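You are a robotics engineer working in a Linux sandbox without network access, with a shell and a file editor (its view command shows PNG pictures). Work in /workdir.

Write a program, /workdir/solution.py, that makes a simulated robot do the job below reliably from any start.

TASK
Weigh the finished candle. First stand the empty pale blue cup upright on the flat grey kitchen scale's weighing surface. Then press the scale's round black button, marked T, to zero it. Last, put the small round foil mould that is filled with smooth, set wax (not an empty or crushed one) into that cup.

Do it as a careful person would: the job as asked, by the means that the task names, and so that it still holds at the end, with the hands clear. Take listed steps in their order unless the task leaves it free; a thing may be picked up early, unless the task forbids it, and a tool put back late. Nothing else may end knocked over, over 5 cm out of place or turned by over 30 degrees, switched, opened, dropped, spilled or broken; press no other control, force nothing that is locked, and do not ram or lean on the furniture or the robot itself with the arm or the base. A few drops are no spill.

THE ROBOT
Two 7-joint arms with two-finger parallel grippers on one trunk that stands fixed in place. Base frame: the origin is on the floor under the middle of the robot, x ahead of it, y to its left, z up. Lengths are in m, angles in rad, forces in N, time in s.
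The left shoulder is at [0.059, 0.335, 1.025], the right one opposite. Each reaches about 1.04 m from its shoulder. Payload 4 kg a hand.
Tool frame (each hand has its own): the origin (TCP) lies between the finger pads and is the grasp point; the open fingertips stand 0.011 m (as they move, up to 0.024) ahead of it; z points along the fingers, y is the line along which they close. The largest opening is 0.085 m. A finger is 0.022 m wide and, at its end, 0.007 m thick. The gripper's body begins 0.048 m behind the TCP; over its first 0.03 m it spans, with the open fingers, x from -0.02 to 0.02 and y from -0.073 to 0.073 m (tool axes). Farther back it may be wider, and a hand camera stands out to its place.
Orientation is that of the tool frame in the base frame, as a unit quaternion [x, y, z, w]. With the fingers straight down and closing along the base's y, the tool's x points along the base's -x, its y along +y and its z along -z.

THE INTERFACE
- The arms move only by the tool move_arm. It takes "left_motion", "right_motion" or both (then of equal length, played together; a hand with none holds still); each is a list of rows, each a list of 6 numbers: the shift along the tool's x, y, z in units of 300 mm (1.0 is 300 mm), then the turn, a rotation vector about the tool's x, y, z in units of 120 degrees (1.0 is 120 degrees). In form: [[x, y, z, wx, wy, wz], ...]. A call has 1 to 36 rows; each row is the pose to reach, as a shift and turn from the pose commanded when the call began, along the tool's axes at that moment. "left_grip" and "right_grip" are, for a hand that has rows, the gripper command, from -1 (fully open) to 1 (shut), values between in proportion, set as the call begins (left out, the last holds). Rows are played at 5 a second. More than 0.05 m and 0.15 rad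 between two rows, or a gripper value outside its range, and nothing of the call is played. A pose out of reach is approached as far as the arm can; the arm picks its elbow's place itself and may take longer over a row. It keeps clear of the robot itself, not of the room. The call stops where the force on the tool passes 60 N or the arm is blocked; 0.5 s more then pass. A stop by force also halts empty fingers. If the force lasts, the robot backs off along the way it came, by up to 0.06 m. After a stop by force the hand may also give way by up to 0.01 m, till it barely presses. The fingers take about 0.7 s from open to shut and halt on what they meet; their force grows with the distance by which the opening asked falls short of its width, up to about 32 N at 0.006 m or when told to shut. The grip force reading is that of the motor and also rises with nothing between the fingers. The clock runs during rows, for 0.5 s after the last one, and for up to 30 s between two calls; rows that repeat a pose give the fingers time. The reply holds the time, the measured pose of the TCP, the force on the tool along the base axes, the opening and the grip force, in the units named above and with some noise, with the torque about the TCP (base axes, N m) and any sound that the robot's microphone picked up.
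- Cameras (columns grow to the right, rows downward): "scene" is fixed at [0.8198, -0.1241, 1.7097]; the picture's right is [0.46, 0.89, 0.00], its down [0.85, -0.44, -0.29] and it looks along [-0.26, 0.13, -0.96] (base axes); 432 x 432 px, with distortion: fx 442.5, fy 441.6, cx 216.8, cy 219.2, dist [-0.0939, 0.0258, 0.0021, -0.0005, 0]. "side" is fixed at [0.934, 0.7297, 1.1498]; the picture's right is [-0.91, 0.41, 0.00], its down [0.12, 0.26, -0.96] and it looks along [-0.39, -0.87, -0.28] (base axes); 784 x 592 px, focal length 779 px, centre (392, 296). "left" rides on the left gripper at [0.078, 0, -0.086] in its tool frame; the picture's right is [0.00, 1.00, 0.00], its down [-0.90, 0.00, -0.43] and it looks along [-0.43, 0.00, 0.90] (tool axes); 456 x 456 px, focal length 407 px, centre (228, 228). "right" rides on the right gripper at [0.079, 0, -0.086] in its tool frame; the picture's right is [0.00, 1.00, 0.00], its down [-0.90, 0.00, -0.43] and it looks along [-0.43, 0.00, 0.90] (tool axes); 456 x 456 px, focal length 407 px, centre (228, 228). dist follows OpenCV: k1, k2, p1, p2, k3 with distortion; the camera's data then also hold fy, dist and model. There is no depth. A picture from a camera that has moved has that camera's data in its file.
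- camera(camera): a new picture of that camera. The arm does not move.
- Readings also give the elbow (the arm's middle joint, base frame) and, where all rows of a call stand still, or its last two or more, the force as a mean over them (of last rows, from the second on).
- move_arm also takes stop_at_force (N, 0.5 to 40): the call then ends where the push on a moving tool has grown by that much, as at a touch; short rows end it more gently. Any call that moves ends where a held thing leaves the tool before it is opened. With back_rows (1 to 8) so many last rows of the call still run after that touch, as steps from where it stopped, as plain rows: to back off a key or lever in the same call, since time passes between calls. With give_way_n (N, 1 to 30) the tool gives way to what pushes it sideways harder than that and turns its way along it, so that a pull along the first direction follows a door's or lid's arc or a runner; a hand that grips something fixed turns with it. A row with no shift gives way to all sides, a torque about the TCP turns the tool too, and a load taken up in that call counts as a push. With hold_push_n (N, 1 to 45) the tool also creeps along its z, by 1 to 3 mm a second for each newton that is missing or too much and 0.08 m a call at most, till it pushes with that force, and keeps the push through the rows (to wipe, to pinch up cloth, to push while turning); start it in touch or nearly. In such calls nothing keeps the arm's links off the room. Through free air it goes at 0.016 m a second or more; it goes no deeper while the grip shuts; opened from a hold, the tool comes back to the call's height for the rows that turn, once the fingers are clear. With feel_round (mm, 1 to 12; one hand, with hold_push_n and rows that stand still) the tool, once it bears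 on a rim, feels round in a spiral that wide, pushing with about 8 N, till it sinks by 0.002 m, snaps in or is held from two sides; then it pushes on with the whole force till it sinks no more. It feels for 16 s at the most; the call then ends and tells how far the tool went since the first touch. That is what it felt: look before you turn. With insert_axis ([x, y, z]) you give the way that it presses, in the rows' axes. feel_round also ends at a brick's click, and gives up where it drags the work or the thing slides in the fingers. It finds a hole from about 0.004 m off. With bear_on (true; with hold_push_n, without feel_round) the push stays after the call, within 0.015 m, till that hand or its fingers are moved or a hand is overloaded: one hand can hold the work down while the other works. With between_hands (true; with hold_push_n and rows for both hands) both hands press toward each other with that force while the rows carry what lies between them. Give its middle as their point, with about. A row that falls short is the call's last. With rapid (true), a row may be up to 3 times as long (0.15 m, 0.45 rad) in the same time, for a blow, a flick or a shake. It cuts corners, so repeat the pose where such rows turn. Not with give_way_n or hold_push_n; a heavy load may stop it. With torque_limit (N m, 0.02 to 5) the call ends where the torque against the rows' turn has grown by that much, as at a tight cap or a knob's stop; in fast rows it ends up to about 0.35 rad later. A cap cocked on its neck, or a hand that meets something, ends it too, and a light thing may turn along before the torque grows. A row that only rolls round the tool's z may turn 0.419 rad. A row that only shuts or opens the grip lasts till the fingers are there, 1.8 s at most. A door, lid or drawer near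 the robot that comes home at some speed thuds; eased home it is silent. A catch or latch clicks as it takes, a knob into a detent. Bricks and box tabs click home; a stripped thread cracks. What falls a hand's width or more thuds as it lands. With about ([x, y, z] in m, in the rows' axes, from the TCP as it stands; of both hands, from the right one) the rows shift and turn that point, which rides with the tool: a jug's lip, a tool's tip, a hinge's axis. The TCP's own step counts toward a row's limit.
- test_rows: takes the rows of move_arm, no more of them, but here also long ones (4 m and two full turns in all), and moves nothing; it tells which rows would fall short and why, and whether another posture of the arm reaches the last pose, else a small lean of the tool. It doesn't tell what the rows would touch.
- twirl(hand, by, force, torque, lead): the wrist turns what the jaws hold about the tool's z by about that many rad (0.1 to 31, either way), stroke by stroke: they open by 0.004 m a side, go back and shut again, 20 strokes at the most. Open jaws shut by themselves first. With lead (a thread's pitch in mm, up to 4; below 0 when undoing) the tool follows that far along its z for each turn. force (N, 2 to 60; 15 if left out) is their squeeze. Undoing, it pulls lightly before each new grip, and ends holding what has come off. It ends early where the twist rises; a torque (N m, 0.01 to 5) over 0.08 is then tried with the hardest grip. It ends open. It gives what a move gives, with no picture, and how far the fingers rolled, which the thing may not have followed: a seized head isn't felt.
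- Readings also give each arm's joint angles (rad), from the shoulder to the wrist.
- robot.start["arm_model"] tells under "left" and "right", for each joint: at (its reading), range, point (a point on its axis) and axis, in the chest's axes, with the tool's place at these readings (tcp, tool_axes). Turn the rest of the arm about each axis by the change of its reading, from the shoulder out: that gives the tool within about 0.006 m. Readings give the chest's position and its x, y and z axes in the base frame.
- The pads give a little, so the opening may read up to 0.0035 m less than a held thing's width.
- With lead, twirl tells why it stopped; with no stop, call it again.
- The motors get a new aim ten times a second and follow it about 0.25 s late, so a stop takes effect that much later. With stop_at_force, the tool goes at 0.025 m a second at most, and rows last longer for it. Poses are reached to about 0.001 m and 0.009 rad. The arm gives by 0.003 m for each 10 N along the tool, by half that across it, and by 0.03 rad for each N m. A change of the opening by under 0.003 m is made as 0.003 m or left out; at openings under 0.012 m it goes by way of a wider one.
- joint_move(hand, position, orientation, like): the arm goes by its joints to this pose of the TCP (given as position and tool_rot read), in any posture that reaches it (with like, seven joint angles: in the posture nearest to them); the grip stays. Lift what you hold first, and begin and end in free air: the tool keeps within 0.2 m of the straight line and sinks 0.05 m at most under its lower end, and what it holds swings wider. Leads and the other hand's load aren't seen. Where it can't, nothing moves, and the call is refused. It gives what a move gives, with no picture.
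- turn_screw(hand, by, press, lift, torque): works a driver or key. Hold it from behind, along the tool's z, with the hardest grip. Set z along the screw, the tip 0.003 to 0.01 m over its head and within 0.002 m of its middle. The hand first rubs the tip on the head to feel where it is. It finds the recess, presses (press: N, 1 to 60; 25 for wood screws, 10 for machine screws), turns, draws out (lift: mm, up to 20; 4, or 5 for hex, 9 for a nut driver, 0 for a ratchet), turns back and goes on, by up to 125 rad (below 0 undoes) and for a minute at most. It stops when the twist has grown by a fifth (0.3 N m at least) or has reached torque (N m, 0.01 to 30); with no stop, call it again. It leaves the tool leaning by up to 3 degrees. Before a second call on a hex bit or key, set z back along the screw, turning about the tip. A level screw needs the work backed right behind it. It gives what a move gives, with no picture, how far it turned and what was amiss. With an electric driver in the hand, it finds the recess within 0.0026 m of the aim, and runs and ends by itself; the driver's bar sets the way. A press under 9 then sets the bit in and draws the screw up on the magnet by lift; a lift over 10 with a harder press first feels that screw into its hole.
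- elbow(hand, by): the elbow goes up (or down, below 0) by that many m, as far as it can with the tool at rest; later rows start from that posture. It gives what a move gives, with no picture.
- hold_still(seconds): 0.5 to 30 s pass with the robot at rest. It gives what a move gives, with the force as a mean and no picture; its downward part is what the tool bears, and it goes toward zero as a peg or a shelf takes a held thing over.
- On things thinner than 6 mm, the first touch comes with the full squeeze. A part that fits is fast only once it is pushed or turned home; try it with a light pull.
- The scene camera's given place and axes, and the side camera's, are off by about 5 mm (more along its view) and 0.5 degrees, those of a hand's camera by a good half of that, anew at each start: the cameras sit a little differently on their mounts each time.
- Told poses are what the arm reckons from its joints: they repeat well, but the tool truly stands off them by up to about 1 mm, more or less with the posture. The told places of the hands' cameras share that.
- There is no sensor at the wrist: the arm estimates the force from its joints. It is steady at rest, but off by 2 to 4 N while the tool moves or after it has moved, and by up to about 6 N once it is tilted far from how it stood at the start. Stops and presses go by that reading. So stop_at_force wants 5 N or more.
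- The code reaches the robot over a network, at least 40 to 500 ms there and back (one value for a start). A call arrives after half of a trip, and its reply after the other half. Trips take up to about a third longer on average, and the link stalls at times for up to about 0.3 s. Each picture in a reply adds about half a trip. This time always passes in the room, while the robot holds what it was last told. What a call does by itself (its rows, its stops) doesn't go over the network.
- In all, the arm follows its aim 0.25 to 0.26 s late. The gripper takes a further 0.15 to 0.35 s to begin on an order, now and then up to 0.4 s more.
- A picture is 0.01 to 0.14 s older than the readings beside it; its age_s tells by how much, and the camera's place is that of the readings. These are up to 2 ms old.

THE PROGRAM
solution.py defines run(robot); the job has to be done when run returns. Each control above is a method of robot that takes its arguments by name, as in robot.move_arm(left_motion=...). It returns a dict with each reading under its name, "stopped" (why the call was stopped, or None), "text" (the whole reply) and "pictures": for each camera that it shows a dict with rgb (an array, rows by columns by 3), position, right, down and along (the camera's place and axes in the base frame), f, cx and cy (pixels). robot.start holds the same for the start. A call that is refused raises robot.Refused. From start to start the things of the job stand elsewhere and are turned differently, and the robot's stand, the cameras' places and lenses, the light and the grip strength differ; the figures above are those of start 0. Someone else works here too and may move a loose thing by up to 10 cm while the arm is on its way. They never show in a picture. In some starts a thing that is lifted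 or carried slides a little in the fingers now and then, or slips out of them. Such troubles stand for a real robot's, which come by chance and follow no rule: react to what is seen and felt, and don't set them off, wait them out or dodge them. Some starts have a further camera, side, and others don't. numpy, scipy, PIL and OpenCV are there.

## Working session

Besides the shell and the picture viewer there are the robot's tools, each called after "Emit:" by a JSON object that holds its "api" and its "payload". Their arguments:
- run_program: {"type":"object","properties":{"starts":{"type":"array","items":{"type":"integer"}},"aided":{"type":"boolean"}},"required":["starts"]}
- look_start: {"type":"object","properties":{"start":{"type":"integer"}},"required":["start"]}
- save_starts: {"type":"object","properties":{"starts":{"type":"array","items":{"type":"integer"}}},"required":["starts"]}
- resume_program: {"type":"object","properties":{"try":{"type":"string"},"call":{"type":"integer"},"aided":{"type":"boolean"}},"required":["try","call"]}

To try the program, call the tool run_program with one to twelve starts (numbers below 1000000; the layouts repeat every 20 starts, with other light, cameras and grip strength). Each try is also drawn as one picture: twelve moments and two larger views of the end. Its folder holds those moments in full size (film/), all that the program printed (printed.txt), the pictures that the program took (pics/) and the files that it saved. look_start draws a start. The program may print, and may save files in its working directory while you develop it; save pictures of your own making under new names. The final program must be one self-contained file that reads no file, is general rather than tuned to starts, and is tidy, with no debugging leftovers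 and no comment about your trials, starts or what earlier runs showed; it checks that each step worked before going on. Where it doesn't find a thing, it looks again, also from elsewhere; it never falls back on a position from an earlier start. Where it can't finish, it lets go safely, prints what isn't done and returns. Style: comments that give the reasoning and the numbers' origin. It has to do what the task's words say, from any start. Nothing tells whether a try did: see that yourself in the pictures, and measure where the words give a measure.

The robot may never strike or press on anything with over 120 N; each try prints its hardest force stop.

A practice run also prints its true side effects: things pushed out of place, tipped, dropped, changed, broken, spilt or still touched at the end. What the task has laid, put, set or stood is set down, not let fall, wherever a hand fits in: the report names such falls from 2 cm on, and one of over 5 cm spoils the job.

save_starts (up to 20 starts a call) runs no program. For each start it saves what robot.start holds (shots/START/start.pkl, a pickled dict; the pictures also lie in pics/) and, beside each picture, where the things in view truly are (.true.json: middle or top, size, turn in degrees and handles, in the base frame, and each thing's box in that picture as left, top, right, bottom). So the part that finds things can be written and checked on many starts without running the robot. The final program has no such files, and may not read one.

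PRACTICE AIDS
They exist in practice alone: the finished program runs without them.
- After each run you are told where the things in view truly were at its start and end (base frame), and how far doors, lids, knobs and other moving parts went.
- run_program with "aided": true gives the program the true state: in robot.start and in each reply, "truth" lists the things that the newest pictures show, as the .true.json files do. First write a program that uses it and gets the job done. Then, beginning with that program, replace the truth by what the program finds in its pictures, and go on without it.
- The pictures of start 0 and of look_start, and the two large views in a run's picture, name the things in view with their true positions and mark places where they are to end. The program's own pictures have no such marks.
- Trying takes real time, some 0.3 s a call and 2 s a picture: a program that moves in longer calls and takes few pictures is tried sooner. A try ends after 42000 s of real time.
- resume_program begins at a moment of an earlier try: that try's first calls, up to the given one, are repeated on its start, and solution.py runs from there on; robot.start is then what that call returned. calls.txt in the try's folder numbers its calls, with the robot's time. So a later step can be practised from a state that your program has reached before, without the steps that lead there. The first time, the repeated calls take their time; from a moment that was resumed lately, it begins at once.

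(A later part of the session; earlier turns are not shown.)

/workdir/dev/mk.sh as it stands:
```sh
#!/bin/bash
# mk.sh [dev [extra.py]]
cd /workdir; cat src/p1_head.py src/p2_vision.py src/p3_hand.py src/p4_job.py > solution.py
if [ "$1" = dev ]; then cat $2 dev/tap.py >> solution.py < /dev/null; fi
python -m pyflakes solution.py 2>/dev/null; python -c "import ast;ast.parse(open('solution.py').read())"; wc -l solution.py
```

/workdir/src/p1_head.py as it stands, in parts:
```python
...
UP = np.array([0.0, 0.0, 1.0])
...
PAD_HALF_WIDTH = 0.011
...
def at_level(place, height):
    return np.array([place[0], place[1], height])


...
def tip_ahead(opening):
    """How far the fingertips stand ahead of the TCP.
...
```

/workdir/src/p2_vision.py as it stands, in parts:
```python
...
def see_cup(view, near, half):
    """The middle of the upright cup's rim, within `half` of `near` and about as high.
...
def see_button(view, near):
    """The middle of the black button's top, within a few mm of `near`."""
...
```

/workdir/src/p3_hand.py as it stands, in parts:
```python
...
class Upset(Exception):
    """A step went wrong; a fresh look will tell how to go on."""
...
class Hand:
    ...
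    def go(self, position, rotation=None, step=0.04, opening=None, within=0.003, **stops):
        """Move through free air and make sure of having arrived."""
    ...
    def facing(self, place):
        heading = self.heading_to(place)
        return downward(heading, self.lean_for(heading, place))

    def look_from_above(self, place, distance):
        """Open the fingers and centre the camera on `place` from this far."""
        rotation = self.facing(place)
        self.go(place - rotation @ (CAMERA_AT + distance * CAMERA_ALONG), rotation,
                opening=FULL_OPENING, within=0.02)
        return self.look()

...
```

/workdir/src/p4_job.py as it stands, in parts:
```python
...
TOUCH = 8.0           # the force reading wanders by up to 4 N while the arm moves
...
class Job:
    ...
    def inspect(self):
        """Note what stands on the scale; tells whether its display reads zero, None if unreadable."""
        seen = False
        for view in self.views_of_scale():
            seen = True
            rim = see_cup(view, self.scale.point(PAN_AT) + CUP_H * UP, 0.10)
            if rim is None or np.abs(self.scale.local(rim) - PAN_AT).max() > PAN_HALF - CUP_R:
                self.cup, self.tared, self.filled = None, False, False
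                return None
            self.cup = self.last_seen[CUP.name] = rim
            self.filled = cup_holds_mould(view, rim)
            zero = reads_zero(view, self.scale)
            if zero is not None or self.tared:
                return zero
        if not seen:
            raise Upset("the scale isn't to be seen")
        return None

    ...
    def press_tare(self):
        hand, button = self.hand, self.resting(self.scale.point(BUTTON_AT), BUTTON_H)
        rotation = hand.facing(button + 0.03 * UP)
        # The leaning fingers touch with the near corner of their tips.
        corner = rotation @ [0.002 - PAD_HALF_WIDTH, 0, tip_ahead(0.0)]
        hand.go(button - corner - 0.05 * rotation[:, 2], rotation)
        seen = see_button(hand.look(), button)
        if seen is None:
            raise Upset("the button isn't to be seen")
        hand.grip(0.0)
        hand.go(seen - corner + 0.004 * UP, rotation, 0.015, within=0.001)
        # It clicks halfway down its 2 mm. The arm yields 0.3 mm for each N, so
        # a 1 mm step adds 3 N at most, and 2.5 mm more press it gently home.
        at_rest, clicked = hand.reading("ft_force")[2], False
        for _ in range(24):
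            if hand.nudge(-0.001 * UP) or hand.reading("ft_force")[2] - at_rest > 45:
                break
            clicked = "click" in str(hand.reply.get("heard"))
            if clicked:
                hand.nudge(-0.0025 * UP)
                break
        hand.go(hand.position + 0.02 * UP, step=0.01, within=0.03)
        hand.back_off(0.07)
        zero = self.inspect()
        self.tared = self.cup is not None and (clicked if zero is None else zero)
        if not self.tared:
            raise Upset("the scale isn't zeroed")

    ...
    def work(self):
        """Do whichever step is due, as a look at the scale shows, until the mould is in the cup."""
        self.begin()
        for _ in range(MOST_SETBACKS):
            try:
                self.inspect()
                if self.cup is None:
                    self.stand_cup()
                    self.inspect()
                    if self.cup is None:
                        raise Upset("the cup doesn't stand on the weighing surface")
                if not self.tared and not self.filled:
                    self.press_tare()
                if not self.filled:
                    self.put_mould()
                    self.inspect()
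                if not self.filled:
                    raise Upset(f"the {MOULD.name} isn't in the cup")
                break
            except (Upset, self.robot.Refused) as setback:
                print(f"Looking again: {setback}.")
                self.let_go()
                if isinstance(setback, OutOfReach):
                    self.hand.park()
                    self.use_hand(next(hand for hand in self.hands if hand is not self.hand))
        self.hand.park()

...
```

View /workdir/dev/z.png

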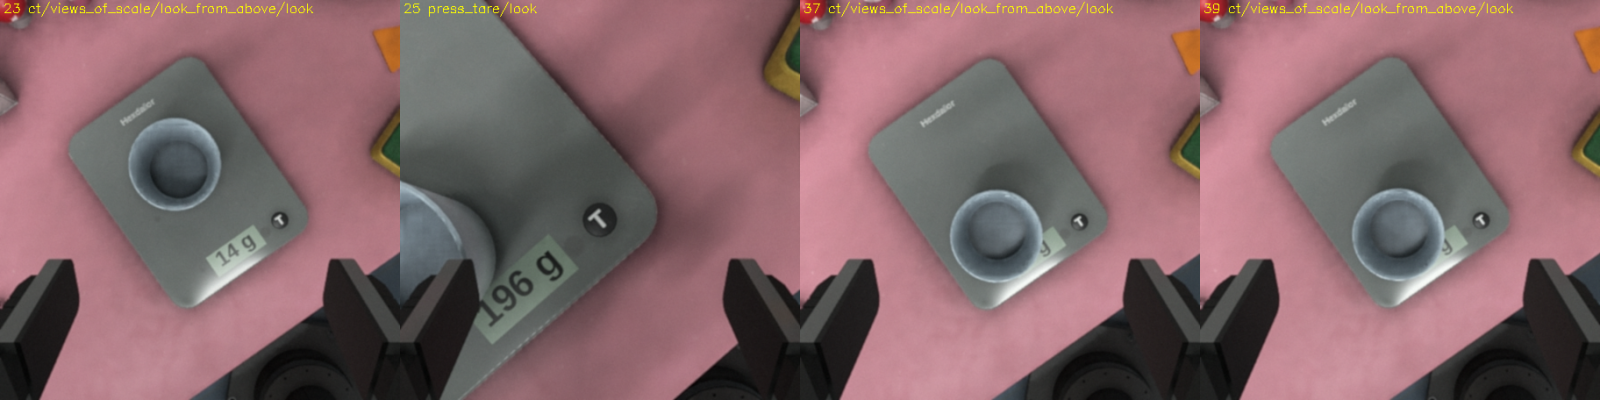

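```bash
cd /workdir && python - <<'EOF'
p='src/p4_job.py'; s=open(p).read()
old=s[s.index('        rotation = hand.facing(button + 0.03 * UP)\n'):s.index("        # It clicks halfway")]
new='''        # The hand goes down close beside the cup, so look at both while still above them.
        view = hand.look_from_above(at_level((button + self.cup) / 2, button[2]), 0.24)
        if see_cup(view, self.cup, 0.02) is None:
            raise Upset("the cup has been moved")
        seen = see_button(view, button)  # glare may hide it; the cup shows that the scale is in place
        rotation = hand.facing(button + 0.03 * UP)
        # The leaning fingers touch with the near corner of their tips.
        touch = (button if seen is None else seen) - rotation @ [0.002 - PAD_HALF_WIDTH, 0, tip_ahead(0.0)]
        hand.go(touch - 0.07 * rotation[:, 2], rotation, opening=0.0)
        hand.go(touch + 0.004 * UP, rotation, 0.01, within=0.001, stop_at_force=TOUCH)
'''
s=s.replace(old,new)
old="                self.cup, self.tared, self.filled = None, False, False\n"
new="                self.cup, self.filled = None, False\n"
assert old in s; s=s.replace(old,new)
old='''                        raise Upset("the cup doesn't stand on the weighing surface")
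'''
new=old+'''                    self.tared = self.tared and self.filled  # an empty cup stood anew is zeroed anew
'''
assert old in s; s=s.replace(old,new)
open(p,'w').write(s)
EOF
sed -n '/def work/,/def not_done/p' src/p4_job.py
```

```text
    def work(self):
        """Do whichever step is due, as a look at the scale shows, until the mould is in the cup."""
        self.begin()
        for _ in range(MOST_SETBACKS):
            try:
                self.inspect()
                if self.cup is None:
                    self.stand_cup()
                    self.inspect()
                    if self.cup is None:
                        raise Upset("the cup doesn't stand on the weighing surface")
                    self.tared = self.tared and self.filled  # an empty cup stood anew is zeroed anew
                if not self.tared and not self.filled:
                    self.press_tare()
                if not self.filled:
                    self.put_mould()
                    self.inspect()
                if not self.filled:
                    raise Upset(f"the {MOULD.name} isn't in the cup")
                break
            except (Upset, self.robot.Refused) as setback:
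                print(f"Looking again: {setback}.")
                self.let_go()
                if isinstance(setback, OutOfReach):
                    self.hand.park()
                    self.use_hand(next(hand for hand in self.hands if hand is not self.hand))
        self.hand.park()

    def not_done(self):
```

```bash
cd /workdir && python - <<'EOF'
p='src/p4_job.py'; s=open(p).read()
s=s.replace("                self.cup, self.filled = None, False\n","                self.cup, self.tared, self.filled = None, False, False\n")
s=s.replace("                    self.tared = self.tared and self.filled  # an empty cup stood anew is zeroed anew\n","")
open(p,'w').write(s)
EOF
cat > dev/x_upset.py <<'EOF'
import sys as _s0
_n = {'at': 0, 'cup': 0}
_at0, _cup0 = scale_is_at, see_cup
def scale_is_at(v, s):
    _n['at'] += 1
    return _n['at'] > 1 and _at0(v, s)
def see_cup(v, near, half):
    f = _s0._getframe(2).f_code.co_name
    if f == 'put_mould':
        _n['cup'] += 1
        if _n['cup'] == 1: return None
    return _cup0(v, near, half)
EOF
dev/mk.sh dev dev/x_upset.py
```

```text
1139 solution.py
```

Emit:
{"api": "run_program", "payload": {"starts": [129,124,128], "aided": true}}

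```text
start 129: the program ran to its end; ended at 39 s after 18 calls; force stops 0; side effects: weigh cup is still touched; picture: runs/032_start129/film.png
truly, at the start (base frame, m): weighing cup middle [0.584, 0.249, 0.794], turned 178.0 degrees; kitchen scale pan top [0.718, -0.1, 0.782], turned -90.0 degrees; kitchen scale tare button middle [0.614, -0.155, 0.783], slid to -0.0 (shut 0.0, open 0.002); wax-filled foil mould middle [0.702, 0.156, 0.771], turned -150.0 degrees; kitchen scale middle [0.7, -0.1, 0.773], turned -90.0 degrees; sponge middle [0.6, -0.33, 0.78]; foil mould middle [0.614, 0.345, 0.767], turned 58.0 degrees
truly, at the end (base frame, m): weighing cup middle [0.716, -0.101, 0.828], turned 154.0 degrees; kitchen scale pan top [0.718, -0.1, 0.782], turned -90.0 degrees; kitchen scale tare button middle [0.614, -0.155, 0.783], slid to -0.0 (shut 0.0, open 0.002); wax-filled foil mould middle [0.702, 0.156, 0.771], turned -150.0 degrees; kitchen scale middle [0.7, -0.1, 0.773], turned -90.0 degrees; pink toadstool figurine middle [0.935, -0.122, 0.787], turned -50.0 degrees; black toadstool figurine middle [0.93, -0.19, 0.787], turned -10.0 degrees; pink lip balm pot middle [0.913, 0.025, 0.786], turned -90.0 degrees; red toadstool figurine middle [0.955, -0.055, 0.787], turned -90.0 degrees; yellow toadstool figurine middle [0.925, -0.245, 0.787], turned 30.0 degrees; small ink pad middle [0.912, 0.055, 0.777], turned -90.0 degrees; sponge middle [0.6, -0.33, 0.78]; paper clip box middle [0.912, 0.094, 0.778], turned -90.0 degrees; magenta craft box middle [1.013, -0.038, 0.823], turned -90.0 degrees; wax pellet tub middle [0.81, -0.39, 0.802], turned -90.0 degrees; clear card case middle [0.962, 0.096, 0.819], turned -90.0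 degrees
truly, parts that move: kitchen scale tare button slides from 0 (shut) to 2 (open) mm: -0 at the start, -0 to -0 on the way, -0 at the end; hot plate knob turns from 0 (shut) to 240 (open) degrees: 0 at the start, 0 to 0 on the way, 0 at the end; upper organiser drawer slides from 0 (shut) to 85 (open) mm: 0 at the start, 0 to 0 on the way, 0 at the end
Traceback (most recent call last):
  File "solution.py", line 1136, in run
  File "solution.py", line 1080, in run
  File "solution.py", line 1051, in work
  File "solution.py", line 935, in stand_cup
  File "solution.py", line 1127, in g
  File "solution.py", line 1088, in scale_is_at
TypeError: string indices must be integers, not 'str'

start 124: the program ran to its end; ended at 39 s after 18 calls; force stops 0; side effects: weigh cup is still touched; picture: runs/032_start124/film.png
truly, at the start (base frame, m): weighing cup middle [0.627, 0.127, 0.794], turned 1.0 degrees; kitchen scale pan top [0.768, -0.1, 0.782], turned -90.0 degrees; kitchen scale tare button middle [0.664, -0.155, 0.783], slid to -0.0 (shut 0.0, open 0.002); wax-filled foil mould middle [0.717, 0.182, 0.771], turned 155.0 degrees; foil mould middle [0.664, 0.345, 0.767], turned 58.0 degrees; sponge middle [0.65, -0.33, 0.78]
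truly, at the end (base frame, m): weighing cup middle [0.769, -0.101, 0.829], turned -11.0 degrees; kitchen scale pan top [0.768, -0.1, 0.782], turned -90.0 degrees; kitchen scale tare button middle [0.664, -0.155, 0.783], slid to -0.0 (shut 0.0, open 0.002); wax-filled foil mould middle [0.717, 0.182, 0.771], turned 155.0 degrees; kitchen scale middle [0.75, -0.1, 0.773], turned -90.0 degrees; pink toadstool figurine middle [0.985, -0.122, 0.787], turned -50.0 degrees; black toadstool figurine middle [0.98, -0.19, 0.787], turned -10.0 degrees; pink lip balm pot middle [0.963, 0.025, 0.786], turned -90.0 degrees; red toadstool figurine middle [1.005, -0.055, 0.787], turned -90.0 degrees; yellow toadstool figurine middle [0.975, -0.245, 0.787], turned 30.0 degrees; small ink pad middle [0.962, 0.055, 0.777], turned -90.0 degrees; sponge middle [0.65, -0.33, 0.78]; paper clip box middle [0.962, 0.094, 0.778], turned -90.0 degrees; magenta craft box middle [1.063, -0.038, 0.823], turned -90.0 degrees; wax pellet tub middle [0.86, -0.39, 0.802], turned -90.0 degrees; clear card case middle [1.012, 0.096, 0.819], turned -90.0 degrees
truly, parts that move: kitchen scale tare button slides from 0 (shut) to 2 (open) mm: -0 at the start, -0 to -0 on the way, -0 at the end; upper organiser drawer slides from 0 (shut) to 85 (open) mm: 0 at the start, 0 to 0 on the way, 0 at the end
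Traceback (most recent call last):
  File "solution.py", line 1136, in run
  File "solution.py", line 1080, in run
  File "solution.py", line 1051, in work
  File "solution.py", line 935, in stand_cup
  File "solution.py", line 1127, in g
  File "solution.py", line 1088, in scale_is_at
TypeError: string indices must be integers, not 'str'

start 128: the program ran to its end; ended at 37 s after 18 calls; force stops 0; side effects: weigh cup is still touched; picture: runs/032_start128/film.png
truly, at the start (base frame, m): weighing cup middle [0.803, 0.312, 0.794], turned 130.0 degrees; kitchen scale pan top [0.768, 0.0, 0.782], turned -90.0 degrees; kitchen scale tare button middle [0.664, -0.055, 0.783], slid to -0.0 (shut 0.0, open 0.002); wax-filled foil mould middle [0.589, 0.165, 0.771], turned 69.0 degrees; sponge middle [0.65, -0.23, 0.78]; foil mould middle [0.664, 0.445, 0.767], turned 58.0 degrees
truly, at the end (base frame, m): weighing cup middle [0.77, 0.0, 0.829], turned 107.0 degrees; kitchen scale pan top [0.768, 0.0, 0.782], turned -90.0 degrees; kitchen scale tare button middle [0.664, -0.055, 0.783], slid to -0.0 (shut 0.0, open 0.002); wax-filled foil mould middle [0.589, 0.165, 0.771], turned 69.0 degrees; kitchen scale middle [0.75, 0.0, 0.773], turned -90.0 degrees; pink toadstool figurine middle [0.985, -0.022, 0.787], turned -50.0 degrees; black toadstool figurine middle [0.98, -0.09, 0.787], turned -10.0 degrees; pink lip balm pot middle [0.963, 0.125, 0.786], turned -90.0 degrees; red toadstool figurine middle [1.005, 0.045, 0.787], turned -90.0 degrees; yellow toadstool figurine middle [0.975, -0.145, 0.787], turned 30.0 degrees; small ink pad middle [0.962, 0.155, 0.777], turned -90.0 degrees; sponge middle [0.65, -0.23, 0.78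]; paper clip box middle [0.962, 0.194, 0.778], turned -90.0 degrees; wax pellet tub middle [0.86, -0.29, 0.802], turned -90.0 degrees; clear card case middle [1.012, 0.196, 0.819], turned -90.0 degrees; matchbox middle [0.96, 0.244, 0.777], turned -90.0 degrees
truly, parts that move: kitchen scale tare button slides from 0 (shut) to 2 (open) mm: -0 at the start, -0 to -0 on the way, -0 at the end; upper organiser drawer slides from 0 (shut) to 85 (open) mm: 0 at the start, 0 to 0 on the way, 0 at the end; lower organiser drawer slides from 0 (shut) to 85 (open) mm: 0 at the start, 0 to 0 on the way, 0 at the end
Traceback (most recent call last):
  File "solution.py", line 1136, in run
  File "solution.py", line 1080, in run
  File "solution.py", line 1051, in work
  File "solution.py", line 935, in stand_cup
  File "solution.py", line 1127, in g
  File "solution.py", line 1088, in scale_is_at
TypeError: string indices must be integers, not 'str'
```

```bash
cd /workdir && sed -i 's/\b_n\b/_cnt/g' dev/x_upset.py && dev/mk.sh dev dev/x_upset.py
```

```text
1139 solution.py
```

Emit:
{"api": "run_program", "payload": {"starts": [129,124], "aided": true}}

```text
start 129: the program ran to its end; ended at 278 s after 166 calls; force stops 0; side effects: none; picture: runs/033_start129/film.png
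truly, at the start (base frame, m): weighing cup middle [0.584, 0.249, 0.794], turned 178.0 degrees; kitchen scale pan top [0.718, -0.1, 0.782], turned -90.0 degrees; kitchen scale tare button middle [0.614, -0.155, 0.783], slid to -0.0 (shut 0.0, open 0.002); wax-filled foil mould middle [0.702, 0.156, 0.771], turned -150.0 degrees; kitchen scale middle [0.7, -0.1, 0.773], turned -90.0 degrees; sponge middle [0.6, -0.33, 0.78]; foil mould middle [0.614, 0.345, 0.767], turned 58.0 degrees
truly, at the end (base frame, m): weighing cup middle [0.717, -0.101, 0.812], turned 161.0 degrees; kitchen scale pan top [0.718, -0.1, 0.782], turned -90.0 degrees; kitchen scale tare button middle [0.614, -0.155, 0.783], slid to -0.0 (shut 0.0, open 0.002); wax-filled foil mould middle [0.721, -0.103, 0.793], turned -169.0 degrees; steel spoon middle [0.529, 0.577, 0.769], turned -89.0 degrees; sponge middle [0.6, -0.33, 0.78]; hot plate knob middle [0.511, 0.705, 0.792], turned to 0.0 degrees (shut 0.0, open 240.0); foil mould middle [0.614, 0.345, 0.767], turned 58.0 degrees; cooling tray middle [0.62, -0.57, 0.772], turned -94.0 degrees
truly, parts that move: kitchen scale tare button slides from 0 (shut) to 2 (open) mm: -0 at the start, -0 to 1.6 on the way, -0 at the end; hot plate knob turns from 0 (shut) to 240 (open) degrees: 0 at the start, 0 to 0 on the way, 0 at the end; upper organiser drawer slides from 0 (shut) to 85 (open) mm: 0 at the start, 0 to 0 on the way, 0 at the end; lower organiser drawer slides from 0 (shut) to 85 (open) mm: 0 at the start, 0 to 0 on the way, 0 at the end
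Looking again: the scale has been moved.
Looking again: the cup has been moved.
 86 t148.3 put_mould/carry/go l n10 p[0.7038, 0.0706, 0.8239] F[-1.0, 1.3, -2.2] w0.036 0.1  stopped in row 6 (left hand): the held thing left the tool; the commanded pos
Looking again: the move was stopped: stopped in row 6 (left hand): the held thing left the tool; the commanded pose is now the measured one.
Looking again: the cup has been moved.
124 t208.9 put_mould/carry/go l n8 p[0.7022, 0.1255, 0.8238] F[-2.1, 0.7, -1.5] w0.0365 0.1  stopped in row 7 (left hand): the held thing left the tool; the commanded pos
Looking again: the move was stopped: stopped in row 7 (left hand): the held thing left the tool; the commanded pose is now the measured one.
139 t233.0 put_mould/carry/go l n8 p[0.7036, 0.1243, 0.8235] F[-2.4, -0.3, -1.8] w0.0365 0.1  stopped in row 8 (left hand): the held thing left the tool; the commanded po
Looking again: the move was stopped: stopped in row 8 (left hand): the held thing left the tool; the commanded pose is now the measured one.
Done.

start 124: the program ran to its end; ended at 198 s after 100 calls; force stops 0; side effects: none; picture: runs/033_start124/film.png
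truly, at the start (base frame, m): weighing cup middle [0.627, 0.127, 0.794], turned 1.0 degrees; kitchen scale pan top [0.768, -0.1, 0.782], turned -90.0 degrees; kitchen scale tare button middle [0.664, -0.155, 0.783], slid to -0.0 (shut 0.0, open 0.002); wax-filled foil mould middle [0.717, 0.182, 0.771], turned 155.0 degrees; foil mould middle [0.664, 0.345, 0.767], turned 58.0 degrees; sponge middle [0.65, -0.33, 0.78]
truly, at the end (base frame, m): weighing cup middle [0.769, -0.102, 0.812], turned -12.0 degrees; kitchen scale pan top [0.768, -0.1, 0.782], turned -90.0 degrees; kitchen scale tare button middle [0.664, -0.155, 0.783], slid to -0.0 (shut 0.0, open 0.002); wax-filled foil mould middle [0.773, -0.103, 0.793], turned 139.0 degrees; steel spoon middle [0.579, 0.577, 0.769], turned -89.0 degrees
truly, parts that move: kitchen scale tare button slides from 0 (shut) to 2 (open) mm: -0 at the start, -0 to 2 on the way, -0 at the end; upper organiser drawer slides from 0 (shut) to 85 (open) mm: 0 at the start, 0 to 0 on the way, 0 at the end; lower organiser drawer slides from 0 (shut) to 85 (open) mm: 0 at the start, 0 to 0 on the way, 0 at the end
Looking again: the scale has been moved.
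Looking again: the cup has been moved.
Done.
```

```bash
cd /workdir && grep "press_tare/nudge\|press_tare/go\|see_button" runs/033_start129/trace.txt | sed -n '4,22p' | cut -c1-110; grep "put_mould/pick/grip\|left the tool" runs/033_start129/trace.txt | cut -c1-120; python - <<'EOF'
import glob,re
from collections import Counter
rows=[]
for p in sorted(glob.glob('/workdir/runs/0[123]*/trace.txt')):
    cur=None
    for l in open(p):
        m=re.match(r'\s*\d+ t\S+ (\S+) . n\d+ p.*? w(\S+) (\S+)',l)
        if not m: continue
        tag=m.group(1)
        if tag.endswith('pick/grip') and 'left the tool' not in l:
            cur=[p.split('/')[3],'cup' if float(m.group(2))>0.06 else 'mould',float(m.group(3)),float(m.group(2)),0]; rows.append(cur)
        elif 'carry' in tag and 'left the tool' in l and cur: cur[4]=1
for k,edges in (('mould',(0,8,15,40)),('cup',(0,6,9,40))):
    for a,b in zip(edges,edges[1:]):
        r=[x for x in rows if x[1]==k and a<=x[2]<b]; print(k,a,b,len(r),'slips',sum(x[4] for x in r))
print([(x[0],x[1],x[2],x[3]) for x in rows if x[4]])
print([(x[0],x[2],x[3]) for x in rows if x[1]=='mould' and x[2]<8])
EOF
```

```text
       see_button [ 0.6138 -0.1561  0.783 ]
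       see_button None
       see_button [ 0.6139 -0.156   0.783 ]
       see_button [ 0.614 -0.156  0.783]
       see_button [ 0.6144 -0.156   0.7844]
 65 t114.7 press_tare/go l n5 p[0.591, -0.1354, 0.8729] F[0.7, -1.5, -0.8] w0.0 12.3 ask 0.0000  
 66 t118.6 press_tare/go l n12 p[0.6131, -0.1542, 0.8129] F[-3.0, -2.0, 1.0] w0.0 12.0   
 67 t119.4 press_tare/nudge l n1 p[0.613, -0.1542, 0.8118] F[-1.4, -0.2, 0.4] w0.0 12.1   
 68 t120.1 press_tare/nudge l n1 p[0.613, -0.1542, 0.8108] F[-1.8, 1.1, 0.5] w0.0 12.3   
 69 t121.0 press_tare/nudge l n1 p[0.6132, -0.1543, 0.8106] F[-1.4, 0.9, 2.1] w0.0 10.7   
 70 t121.8 press_tare/nudge l n1 p[0.6131, -0.1545, 0.8096] F[-1.4, 0.9, 2.5] w0.0 11.5   click
 71 t122.6 press_tare/nudge l n1 p[0.6133, -0.1545, 0.8088] F[-2.2, 0.9, 4.0] w0.0 11.1   
 72 t124.4 press_tare/go l n6 p[0.6129, -0.1545, 0.8268] F[-0.5, -0.3, -1.1] w0.0 11.8   
       see_button [ 0.6136 -0.156   0.7832]
       see_button [ 0.6137 -0.1562  0.7833]
       see_button [ 0.614  -0.156   0.7829]
       see_button [ 0.6138 -0.1559  0.7832]
       see_button [ 0.6138 -0.1558  0.7832]
       see_button [ 0.6139 -0.1558  0.7831]
 84 t144.4 put_mould/pick/grip l n3 p[0.6974, 0.1557, 0.7901] F[-2.1, 0.5, 1.0] w0.0384 3.8 ask 0.0360  
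 86 t148.3 put_mould/carry/go l n10 p[0.7038, 0.0706, 0.8239] F[-1.0, 1.3, -2.2] w0.036 0.1  stopped in row 6 (left hand
Looking again: the move was stopped: stopped in row 6 (left hand): the held thing left the tool; the commanded pose is n
100 t165.5 put_mould/pick/grip l n3 p[0.7017, 0.1247, 0.7896] F[-0.8, 0.2, 0.2] w0.0384 3.3 ask 0.0360  
123 t207.2 put_mould/pick/grip l n3 p[0.7021, 0.1247, 0.7899] F[-3.2, -1.5, -0.2] w0.0384 3.6 ask 0.0360  
124 t208.9 put_mould/carry/go l n8 p[0.7022, 0.1255, 0.8238] F[-2.1, 0.7, -1.5] w0.0365 0.1  stopped in row 7 (left hand
Looking again: the move was stopped: stopped in row 7 (left hand): the held thing left the tool; the commanded pose is n
138 t230.9 put_mould/pick/grip l n3 p[0.7031, 0.1245, 0.7899] F[-3.7, 0.3, -0.8] w0.0384 2.9 ask 0.0360  
139 t233.0 put_mould/carry/go l n8 p[0.7036, 0.1243, 0.8235] F[-2.4, -0.3, -1.8] w0.0365 0.1  stopped in row 8 (left han
Looking again: the move was stopped: stopped in row 8 (left hand): the held thing left the tool; the commanded pose is n
153 t250.8 put_mould/pick/grip l n3 p[0.7049, 0.1233, 0.7902] F[-3.0, -0.1, 0.9] w0.0384 3.4 ask 0.0360  
mould 0 8 27 slips 5
mould 8 15 0 slips 0
mould 15 40 106 slips 6
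cup 0 6 15 slips 1
cup 6 9 58 slips 1
cup 9 40 38 slips 2
[('010_start0', 'mould', 18.7, 0.0389), ('010_start0', 'mould', 18.3, 0.0389), ('012_start17', 'mould', 18.0, 0.0384), ('019_start8', 'mould', 17.4, 0.038), ('020_start3', 'mould', 17.2, 0.038), ('021_start108', 'cup', 5.7, 0.0756), ('025_start113', 'cup', 10.4, 0.0764), ('025_start119', 'mould', 3.4, 0.0383), ('031_start120', 'cup', 7.0, 0.0757), ('031_start120', 'mould', 4.1, 0.0387), ('031_start121', 'cup', 9.7, 0.076), ('031_start125', 'mould', 18.0, 0.0389), ('033_start129', 'mould', 3.8, 0.0384), ('033_start129', 'mould', 3.6, 0.0384), ('033_start129', 'mould', 2.9, 0.0384)]
[('012_start13', 3.2, 0.0389), ('012_start16', 3.4, 0.0389), ('012_start18', 3.1, 0.0384), ('020_start10', 3.0, 0.0388), ('020_start10', 3.4, 0.038), ('020_start10', 2.3, 0.038), ('020_start10', 3.1, 0.038), ('020_start10', 2.4, 0.038), ('020_start10', 2.9, 0.0388), ('020_start13', 3.6, 0.0389), ('020_start16', 3.8, 0.0389), ('020_start16', 3.3, 0.0383), ('020_start16', 3.4, 0.0381), ('020_start16', 3.6, 0.0383), ('020_start16', 3.0, 0.0381), ('020_start16', 3.1, 0.0381), ('021_start107', 3.5, 0.0384), ('025_start119', 3.4, 0.0383), ('025_start119', 3.7, 0.0383), ('031_start120', 4.1, 0.0387), ('031_start120', 3.4, 0.0385), ('031_start129', 3.2, 0.0384), ('033_start129', 3.8, 0.0384), ('033_start129', 3.3, 0.0384), ('033_start129', 3.6, 0.0384), ('033_start129', 2.9, 0.0384), ('033_start129', 3.4, 0.0384)]
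```

```bash
cd /workdir && cat dev/mk.sh && wc -l src/*.py && cat src/p1_head.py src/p3_hand.py
```

```text
#!/bin/bash
# mk.sh [dev [extra.py]]
cd /workdir; cat src/p1_head.py src/p2_vision.py src/p3_hand.py src/p4_job.py > solution.py
if [ "$1" = dev ]; then cat $2 dev/tap.py >> solution.py < /dev/null; fi
python -m pyflakes solution.py 2>/dev/null; python -c "import ast;ast.parse(open('solution.py').read())"; wc -l solution.py
  120 src/p1_head.py
  369 src/p2_vision.py
  157 src/p3_hand.py
  437 src/p4_job.py
 1083 total
"""Weigh the candle: cup onto the scale, press T, wax-filled mould into the cup.

The fixed camera gives rough places. Every place that a hand acts on is then
measured from close by with that hand's camera, which is first calibrated
against its own fingertips. After each step the program looks at what is really
on the scale and does whichever step is due, so that a moved or slipped thing
leads to a repeat of the step.

Lengths are in m, angles in rad, forces in N; places are in the base frame.
"""
import math
from collections import namedtuple

import cv2
import numpy as np
from scipy.optimize import least_squares
from scipy.spatial.transform import Rotation

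UP = np.array([0.0, 0.0, 1.0])

# ---- The things' own dimensions ----
CUP_R, CUP_H, CUP_FLOOR = 0.040, 0.060, 0.004  # rim radius, height, floor thickness
CUP_TAPER = 0.13                               # radius lost for each m of depth
MOULD_R, MOULD_H = 0.0195, 0.014
WAX_R, WAX_H = 0.0175, 0.0125    # mean radius and height of the mould's crimped edge
SCALE_HALF, SCALE_H = np.array([0.110, 0.085]), 0.018
# On the scale's top, from its middle: away from the display, and to the left.
PAN_AT, PAN_HALF = np.array([0.018, 0.0]), 0.070
BUTTON_AT, BUTTON_R, BUTTON_H = np.array([-0.086, -0.055]), 0.009, 0.003
DISPLAY_AT, DISPLAY_HALF = np.array([-0.086, 0.0]), np.array([0.012, 0.030])
BRAND_AT, BRAND_HALF = np.array([0.091, 0.0]), np.array([0.004, 0.021])
BENCH_HEIGHT = 0.76  # usual for a workbench; only seeds the measurement of it

# ---- The robot's dimensions ----
FULL_OPENING = 0.085
PAD_HALF_WIDTH = 0.011
# Behind its last 11 mm a finger is backed by a holder: 12.5 mm thick in all.
FINGER_END, FINGER_THICK = 0.011, 0.0125
CAMERA_AT = np.array([0.078, 0.0, -0.086])     # hand camera, in the tool frame
CAMERA_ALONG = np.array([-0.43, 0.0, 0.903])
TOP_DOWN_LEAN = 0.44  # leaning this far, the hand camera looks straight down
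MOST_LEAN = 0.8       # any more, and the gripper's body nears the cup's rim
WRIST_BACK = 0.31     # from the TCP back to the wrist joint
ARM_SPAN = 0.72       # shoulder to wrist, 15 mm short of a straight elbow


def unit(angle):
    """Level unit vector(s) at this heading."""
    return np.stack([np.cos(angle), np.sin(angle), np.zeros_like(angle, float)], -1)


def circle(centre, radius, count=72):
    return centre + radius * unit(np.arange(count) * 2 * math.pi / count)


def at_level(place, height):
    return np.array([place[0], place[1], height])


def level_distance(a, b):
    return np.linalg.norm(np.subtract(a, b)[..., :2], axis=-1)


def tip_ahead(opening):
    """How far the fingertips stand ahead of the TCP.

    Each finger swings on a 57.5 mm link, whose end lies 37 mm out and 44 mm
    ahead of its pivot when fully open; the tips are then 10 mm ahead.
    """
    out = 0.037 - (FULL_OPENING - opening) / 2
    return 0.010 - 0.044 + math.sqrt(0.0575 ** 2 - out ** 2)


def box_corners(xs, ys, zs):
    return np.array([[x, y, z] for x in xs for y in ys for z in zs])


# The gripper's body and its camera, in the tool frame.
HAND_BOXES = (box_corners((-0.03, 0.03), (-0.06, 0.06), (-0.048, -0.09)),
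              box_corners((0.055, 0.10), (-0.022, 0.022), (-0.075, -0.115)))


def finger_boxes(opening):
    """Corners (tool frame) of boxes round each pad, holder and linkage."""
    inner, tip = opening / 2, tip_ahead(opening)
    for side in (-1, 1):
        for half_x, thick, start, end in ((PAD_HALF_WIDTH, 0.0075, 0.0, 0.038),
                                          (0.008, FINGER_THICK, 0.006, 0.042),
                                          (0.016, 0.034, 0.038, 0.065)):
            yield box_corners((-half_x, half_x), (side * inner, side * (inner + thick)),
                              (tip - start, tip - end))


class Scale(namedtuple("Scale", "centre yaw")):
    """The middle of the scale's top, and the heading away from its display."""

    def point(self, at):
        at = np.asarray(at)
        return (self.centre + at[..., :1] * unit(self.yaw)
                + at[..., 1:] * unit(self.yaw + math.pi / 2))

    def local(self, place):
        offset = np.asarray(place) - self.centre
        return np.stack([offset @ unit(self.yaw), offset @ unit(self.yaw + math.pi / 2)], -1)

    def corners(self, at, half):
        return self.point(at + half * np.array([[1, 1], [1, -1], [-1, -1], [-1, 1]]))

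    def outside(self, place):
        """How far a place lies outside the scale's outline; below 0 inside it."""
        return (np.abs(self.local(place)) - SCALE_HALF).max(axis=-1)

    def sides(self, grow=0.0):
        """Points along its four sides, short of the round corners, moved outward by `grow`."""
        ticks, ones = np.linspace(-0.7, 0.7, 20), np.ones(20)
        sides = np.vstack([np.column_stack(pair) for pair in
                           ((ones, ticks), (-ones, ticks), (ticks, ones), (ticks, -ones))])
        return self.point(sides * SCALE_HALF + grow * np.trunc(sides))


# ======================================================================
# Moving
# ======================================================================

class Upset(Exception):
    """A step went wrong; a fresh look will tell how to go on."""


class OutOfReach(Upset):
    """This hand can't get at the thing; the other one may."""


def downward(heading, lean):
    """Tool axes with the tips leaning toward `heading` and the camera on that far side.

    The fingers close along a level line, so an upright round thing stays upright.
    """
    x = unit(heading) * math.cos(lean) + UP * math.sin(lean)
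    z = unit(heading) * math.sin(lean) - UP * math.cos(lean)
    return np.column_stack([x, np.cross(z, x), z])


class Hand:
    """One arm with its gripper and camera, moved in base-frame terms."""

    def __init__(self, robot, side):
        self.robot, self.side, self.reply = robot, side, robot.start
        model = robot.start["arm_model"][side]
        self.shoulder = robot.start["chest position"] + model["point"][1] @ np.array(robot.start["chest axes"])
        self.roll_sense = np.sign(np.dot(model["axis"][6], model["tool_axes"][2]))
        self.asked = FULL_OPENING
        self.mount, self.neutral = None, 0.02
        self.prepare(robot.start["pictures"][side])

    def reading(self, name):
        return np.array(self.reply[f"{self.side}_{name}"])

    @property
    def position(self):
        return self.reading("position")

    @property
    def rotation(self):
        return Rotation.from_quat(self.reading("tool_rot")).as_matrix()

    @property
    def opening(self):
        return float(self.reading("opening"))

    def holds(self):
        """Empty fingers come to rest under 1 mm wider than asked, and then read 0.2 N at most."""
        return self.opening > self.asked + 0.0012 or self.reading("finger_force") > 0.7

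    def prepare(self, picture):
        """A view with the mount's error taken out and the fingers masked."""
        view = View(picture, self.neutral)
        self.neutral = view.neutral
        if self.mount is None and self.opening > FULL_OPENING - 0.002:
            self.mount = measure_mount(view, self.position, self.rotation, self.opening)
        if self.mount is not None:
            view.origin, view.axes = view.remounted(self.mount)
        for box in finger_boxes(self.opening):
            view.hide(self.position + box @ self.rotation.T)
        return view

    def look(self):
        return self.prepare(self.robot.camera(camera=self.side)["pictures"][self.side])

    def play(self, rows, opening=None, **stops):
        """Play rows of tool-frame shifts (m) and turns (rad); tells why they stopped early."""
        order = {f"{self.side}_motion": (np.array(rows) / ([0.3] * 3 + [math.radians(120)] * 3)).tolist()}
        if opening is not None:
            self.asked = opening
            order[f"{self.side}_grip"] = 1 - 2 * opening / FULL_OPENING
        self.reply = self.robot.move_arm(**order, **stops)
        return self.reply["stopped"]

    def grip(self, opening):
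        """Work the fingers at rest; again if that is cut short, which leaves them halfway."""
        for _ in range(3):
            if not self.play(np.zeros((3, 6)), opening):
                return

    def nudge(self, shift):
        """A step from the pose last commanded, so that steps add up against resistance."""
        return self.play([[*(shift @ self.rotation), 0, 0, 0]])

    def glide(self, position, rotation, step, opening=None, **stops):
        """One straight move, eased in and out, of at most `step` a row."""
        shift = (position - self.position) @ self.rotation
        turn = Rotation.from_matrix(self.rotation.T @ rotation).as_rotvec()
        # Easing makes the middle rows 1.5 times the mean. A call has 36 rows, of
        # which the last two stand still to let the arm catch up.
        count = 1.5 * max(np.linalg.norm(shift) / step, np.linalg.norm(turn) / 0.12)
        count = int(np.clip(math.ceil(count), 1, 34))
        phase = np.minimum(np.arange(1, count + 3) / count, 1)
        return self.play(np.outer(phase ** 2 * (3 - 2 * phase), [*shift, *turn]), opening, **stops)

    def go(self, position, rotation=None, step=0.04, opening=None, within=0.003, **stops):
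        """Move through free air and make sure of having arrived."""
        rotation = self.rotation if rotation is None else rotation
        for _ in range(3):
            stopped = self.glide(position, rotation, step, opening, **stops)
            if stopped:
                raise Upset(f"the move was stopped: {stopped}")
            if np.linalg.norm(position - self.position) < within:
                return
            opening = None
        if np.linalg.norm(position - self.position) > within + 0.002:
            raise Upset("the hand doesn't reach its place")

    def back_off(self, distance, step=0.02):
        """Withdraw along the fingers: that never needs more reach."""
        self.go(self.position - distance * self.rotation[:, 2], step=step, within=0.01)

    def withdrawn(self, height):
        """Where withdrawing along the fingers brings the TCP to this height."""
        return self.position + (height - self.position[2]) / self.rotation[2, 2] * self.rotation[:, 2]

    def heading_to(self, place):
        """Straight out from the shoulder, along which a lean adds most reach."""
        return math.atan2(*(place - self.shoulder)[1::-1])

    def lean_for(self, heading, place):
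        """The lean that gives a view from straight above, or more if the reach needs it."""
        lean = TOP_DOWN_LEAN
        while lean < MOST_LEAN and np.linalg.norm(
                place - WRIST_BACK * downward(heading, lean)[:, 2] - self.shoulder) > ARM_SPAN:
            lean += 0.02
        return lean

    def facing(self, place):
        heading = self.heading_to(place)
        return downward(heading, self.lean_for(heading, place))

    def look_from_above(self, place, distance):
        """Open the fingers and centre the camera on `place` from this far."""
        rotation = self.facing(place)
        self.go(place - rotation @ (CAMERA_AT + distance * CAMERA_ALONG), rotation,
                opening=FULL_OPENING, within=0.02)
        return self.look()

    def turn_camera_outward(self):
        """Half a roll, toward the middle of the last joint's range.

        On the near side the camera would dip toward the table as the hand leans.
        """
        if self.rotation[0, 0] < 0:
            roll = -math.pi * self.roll_sense * np.sign(self.reading("joint angles")[6])
            self.play([[0, 0, 0, 0, 0, roll * k / 11] for k in range(1, 12)])

    def park(self):
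        """Hang in front of the own shoulder, short of the table and off the fixed camera's view of it."""
        place = self.shoulder + [0.29, 0.12 * np.sign(self.shoulder[1]), 0.08]
        self.go(place, downward(0.0 if self.rotation[0, 0] > 0 else math.pi, 0.0), within=0.05)
```

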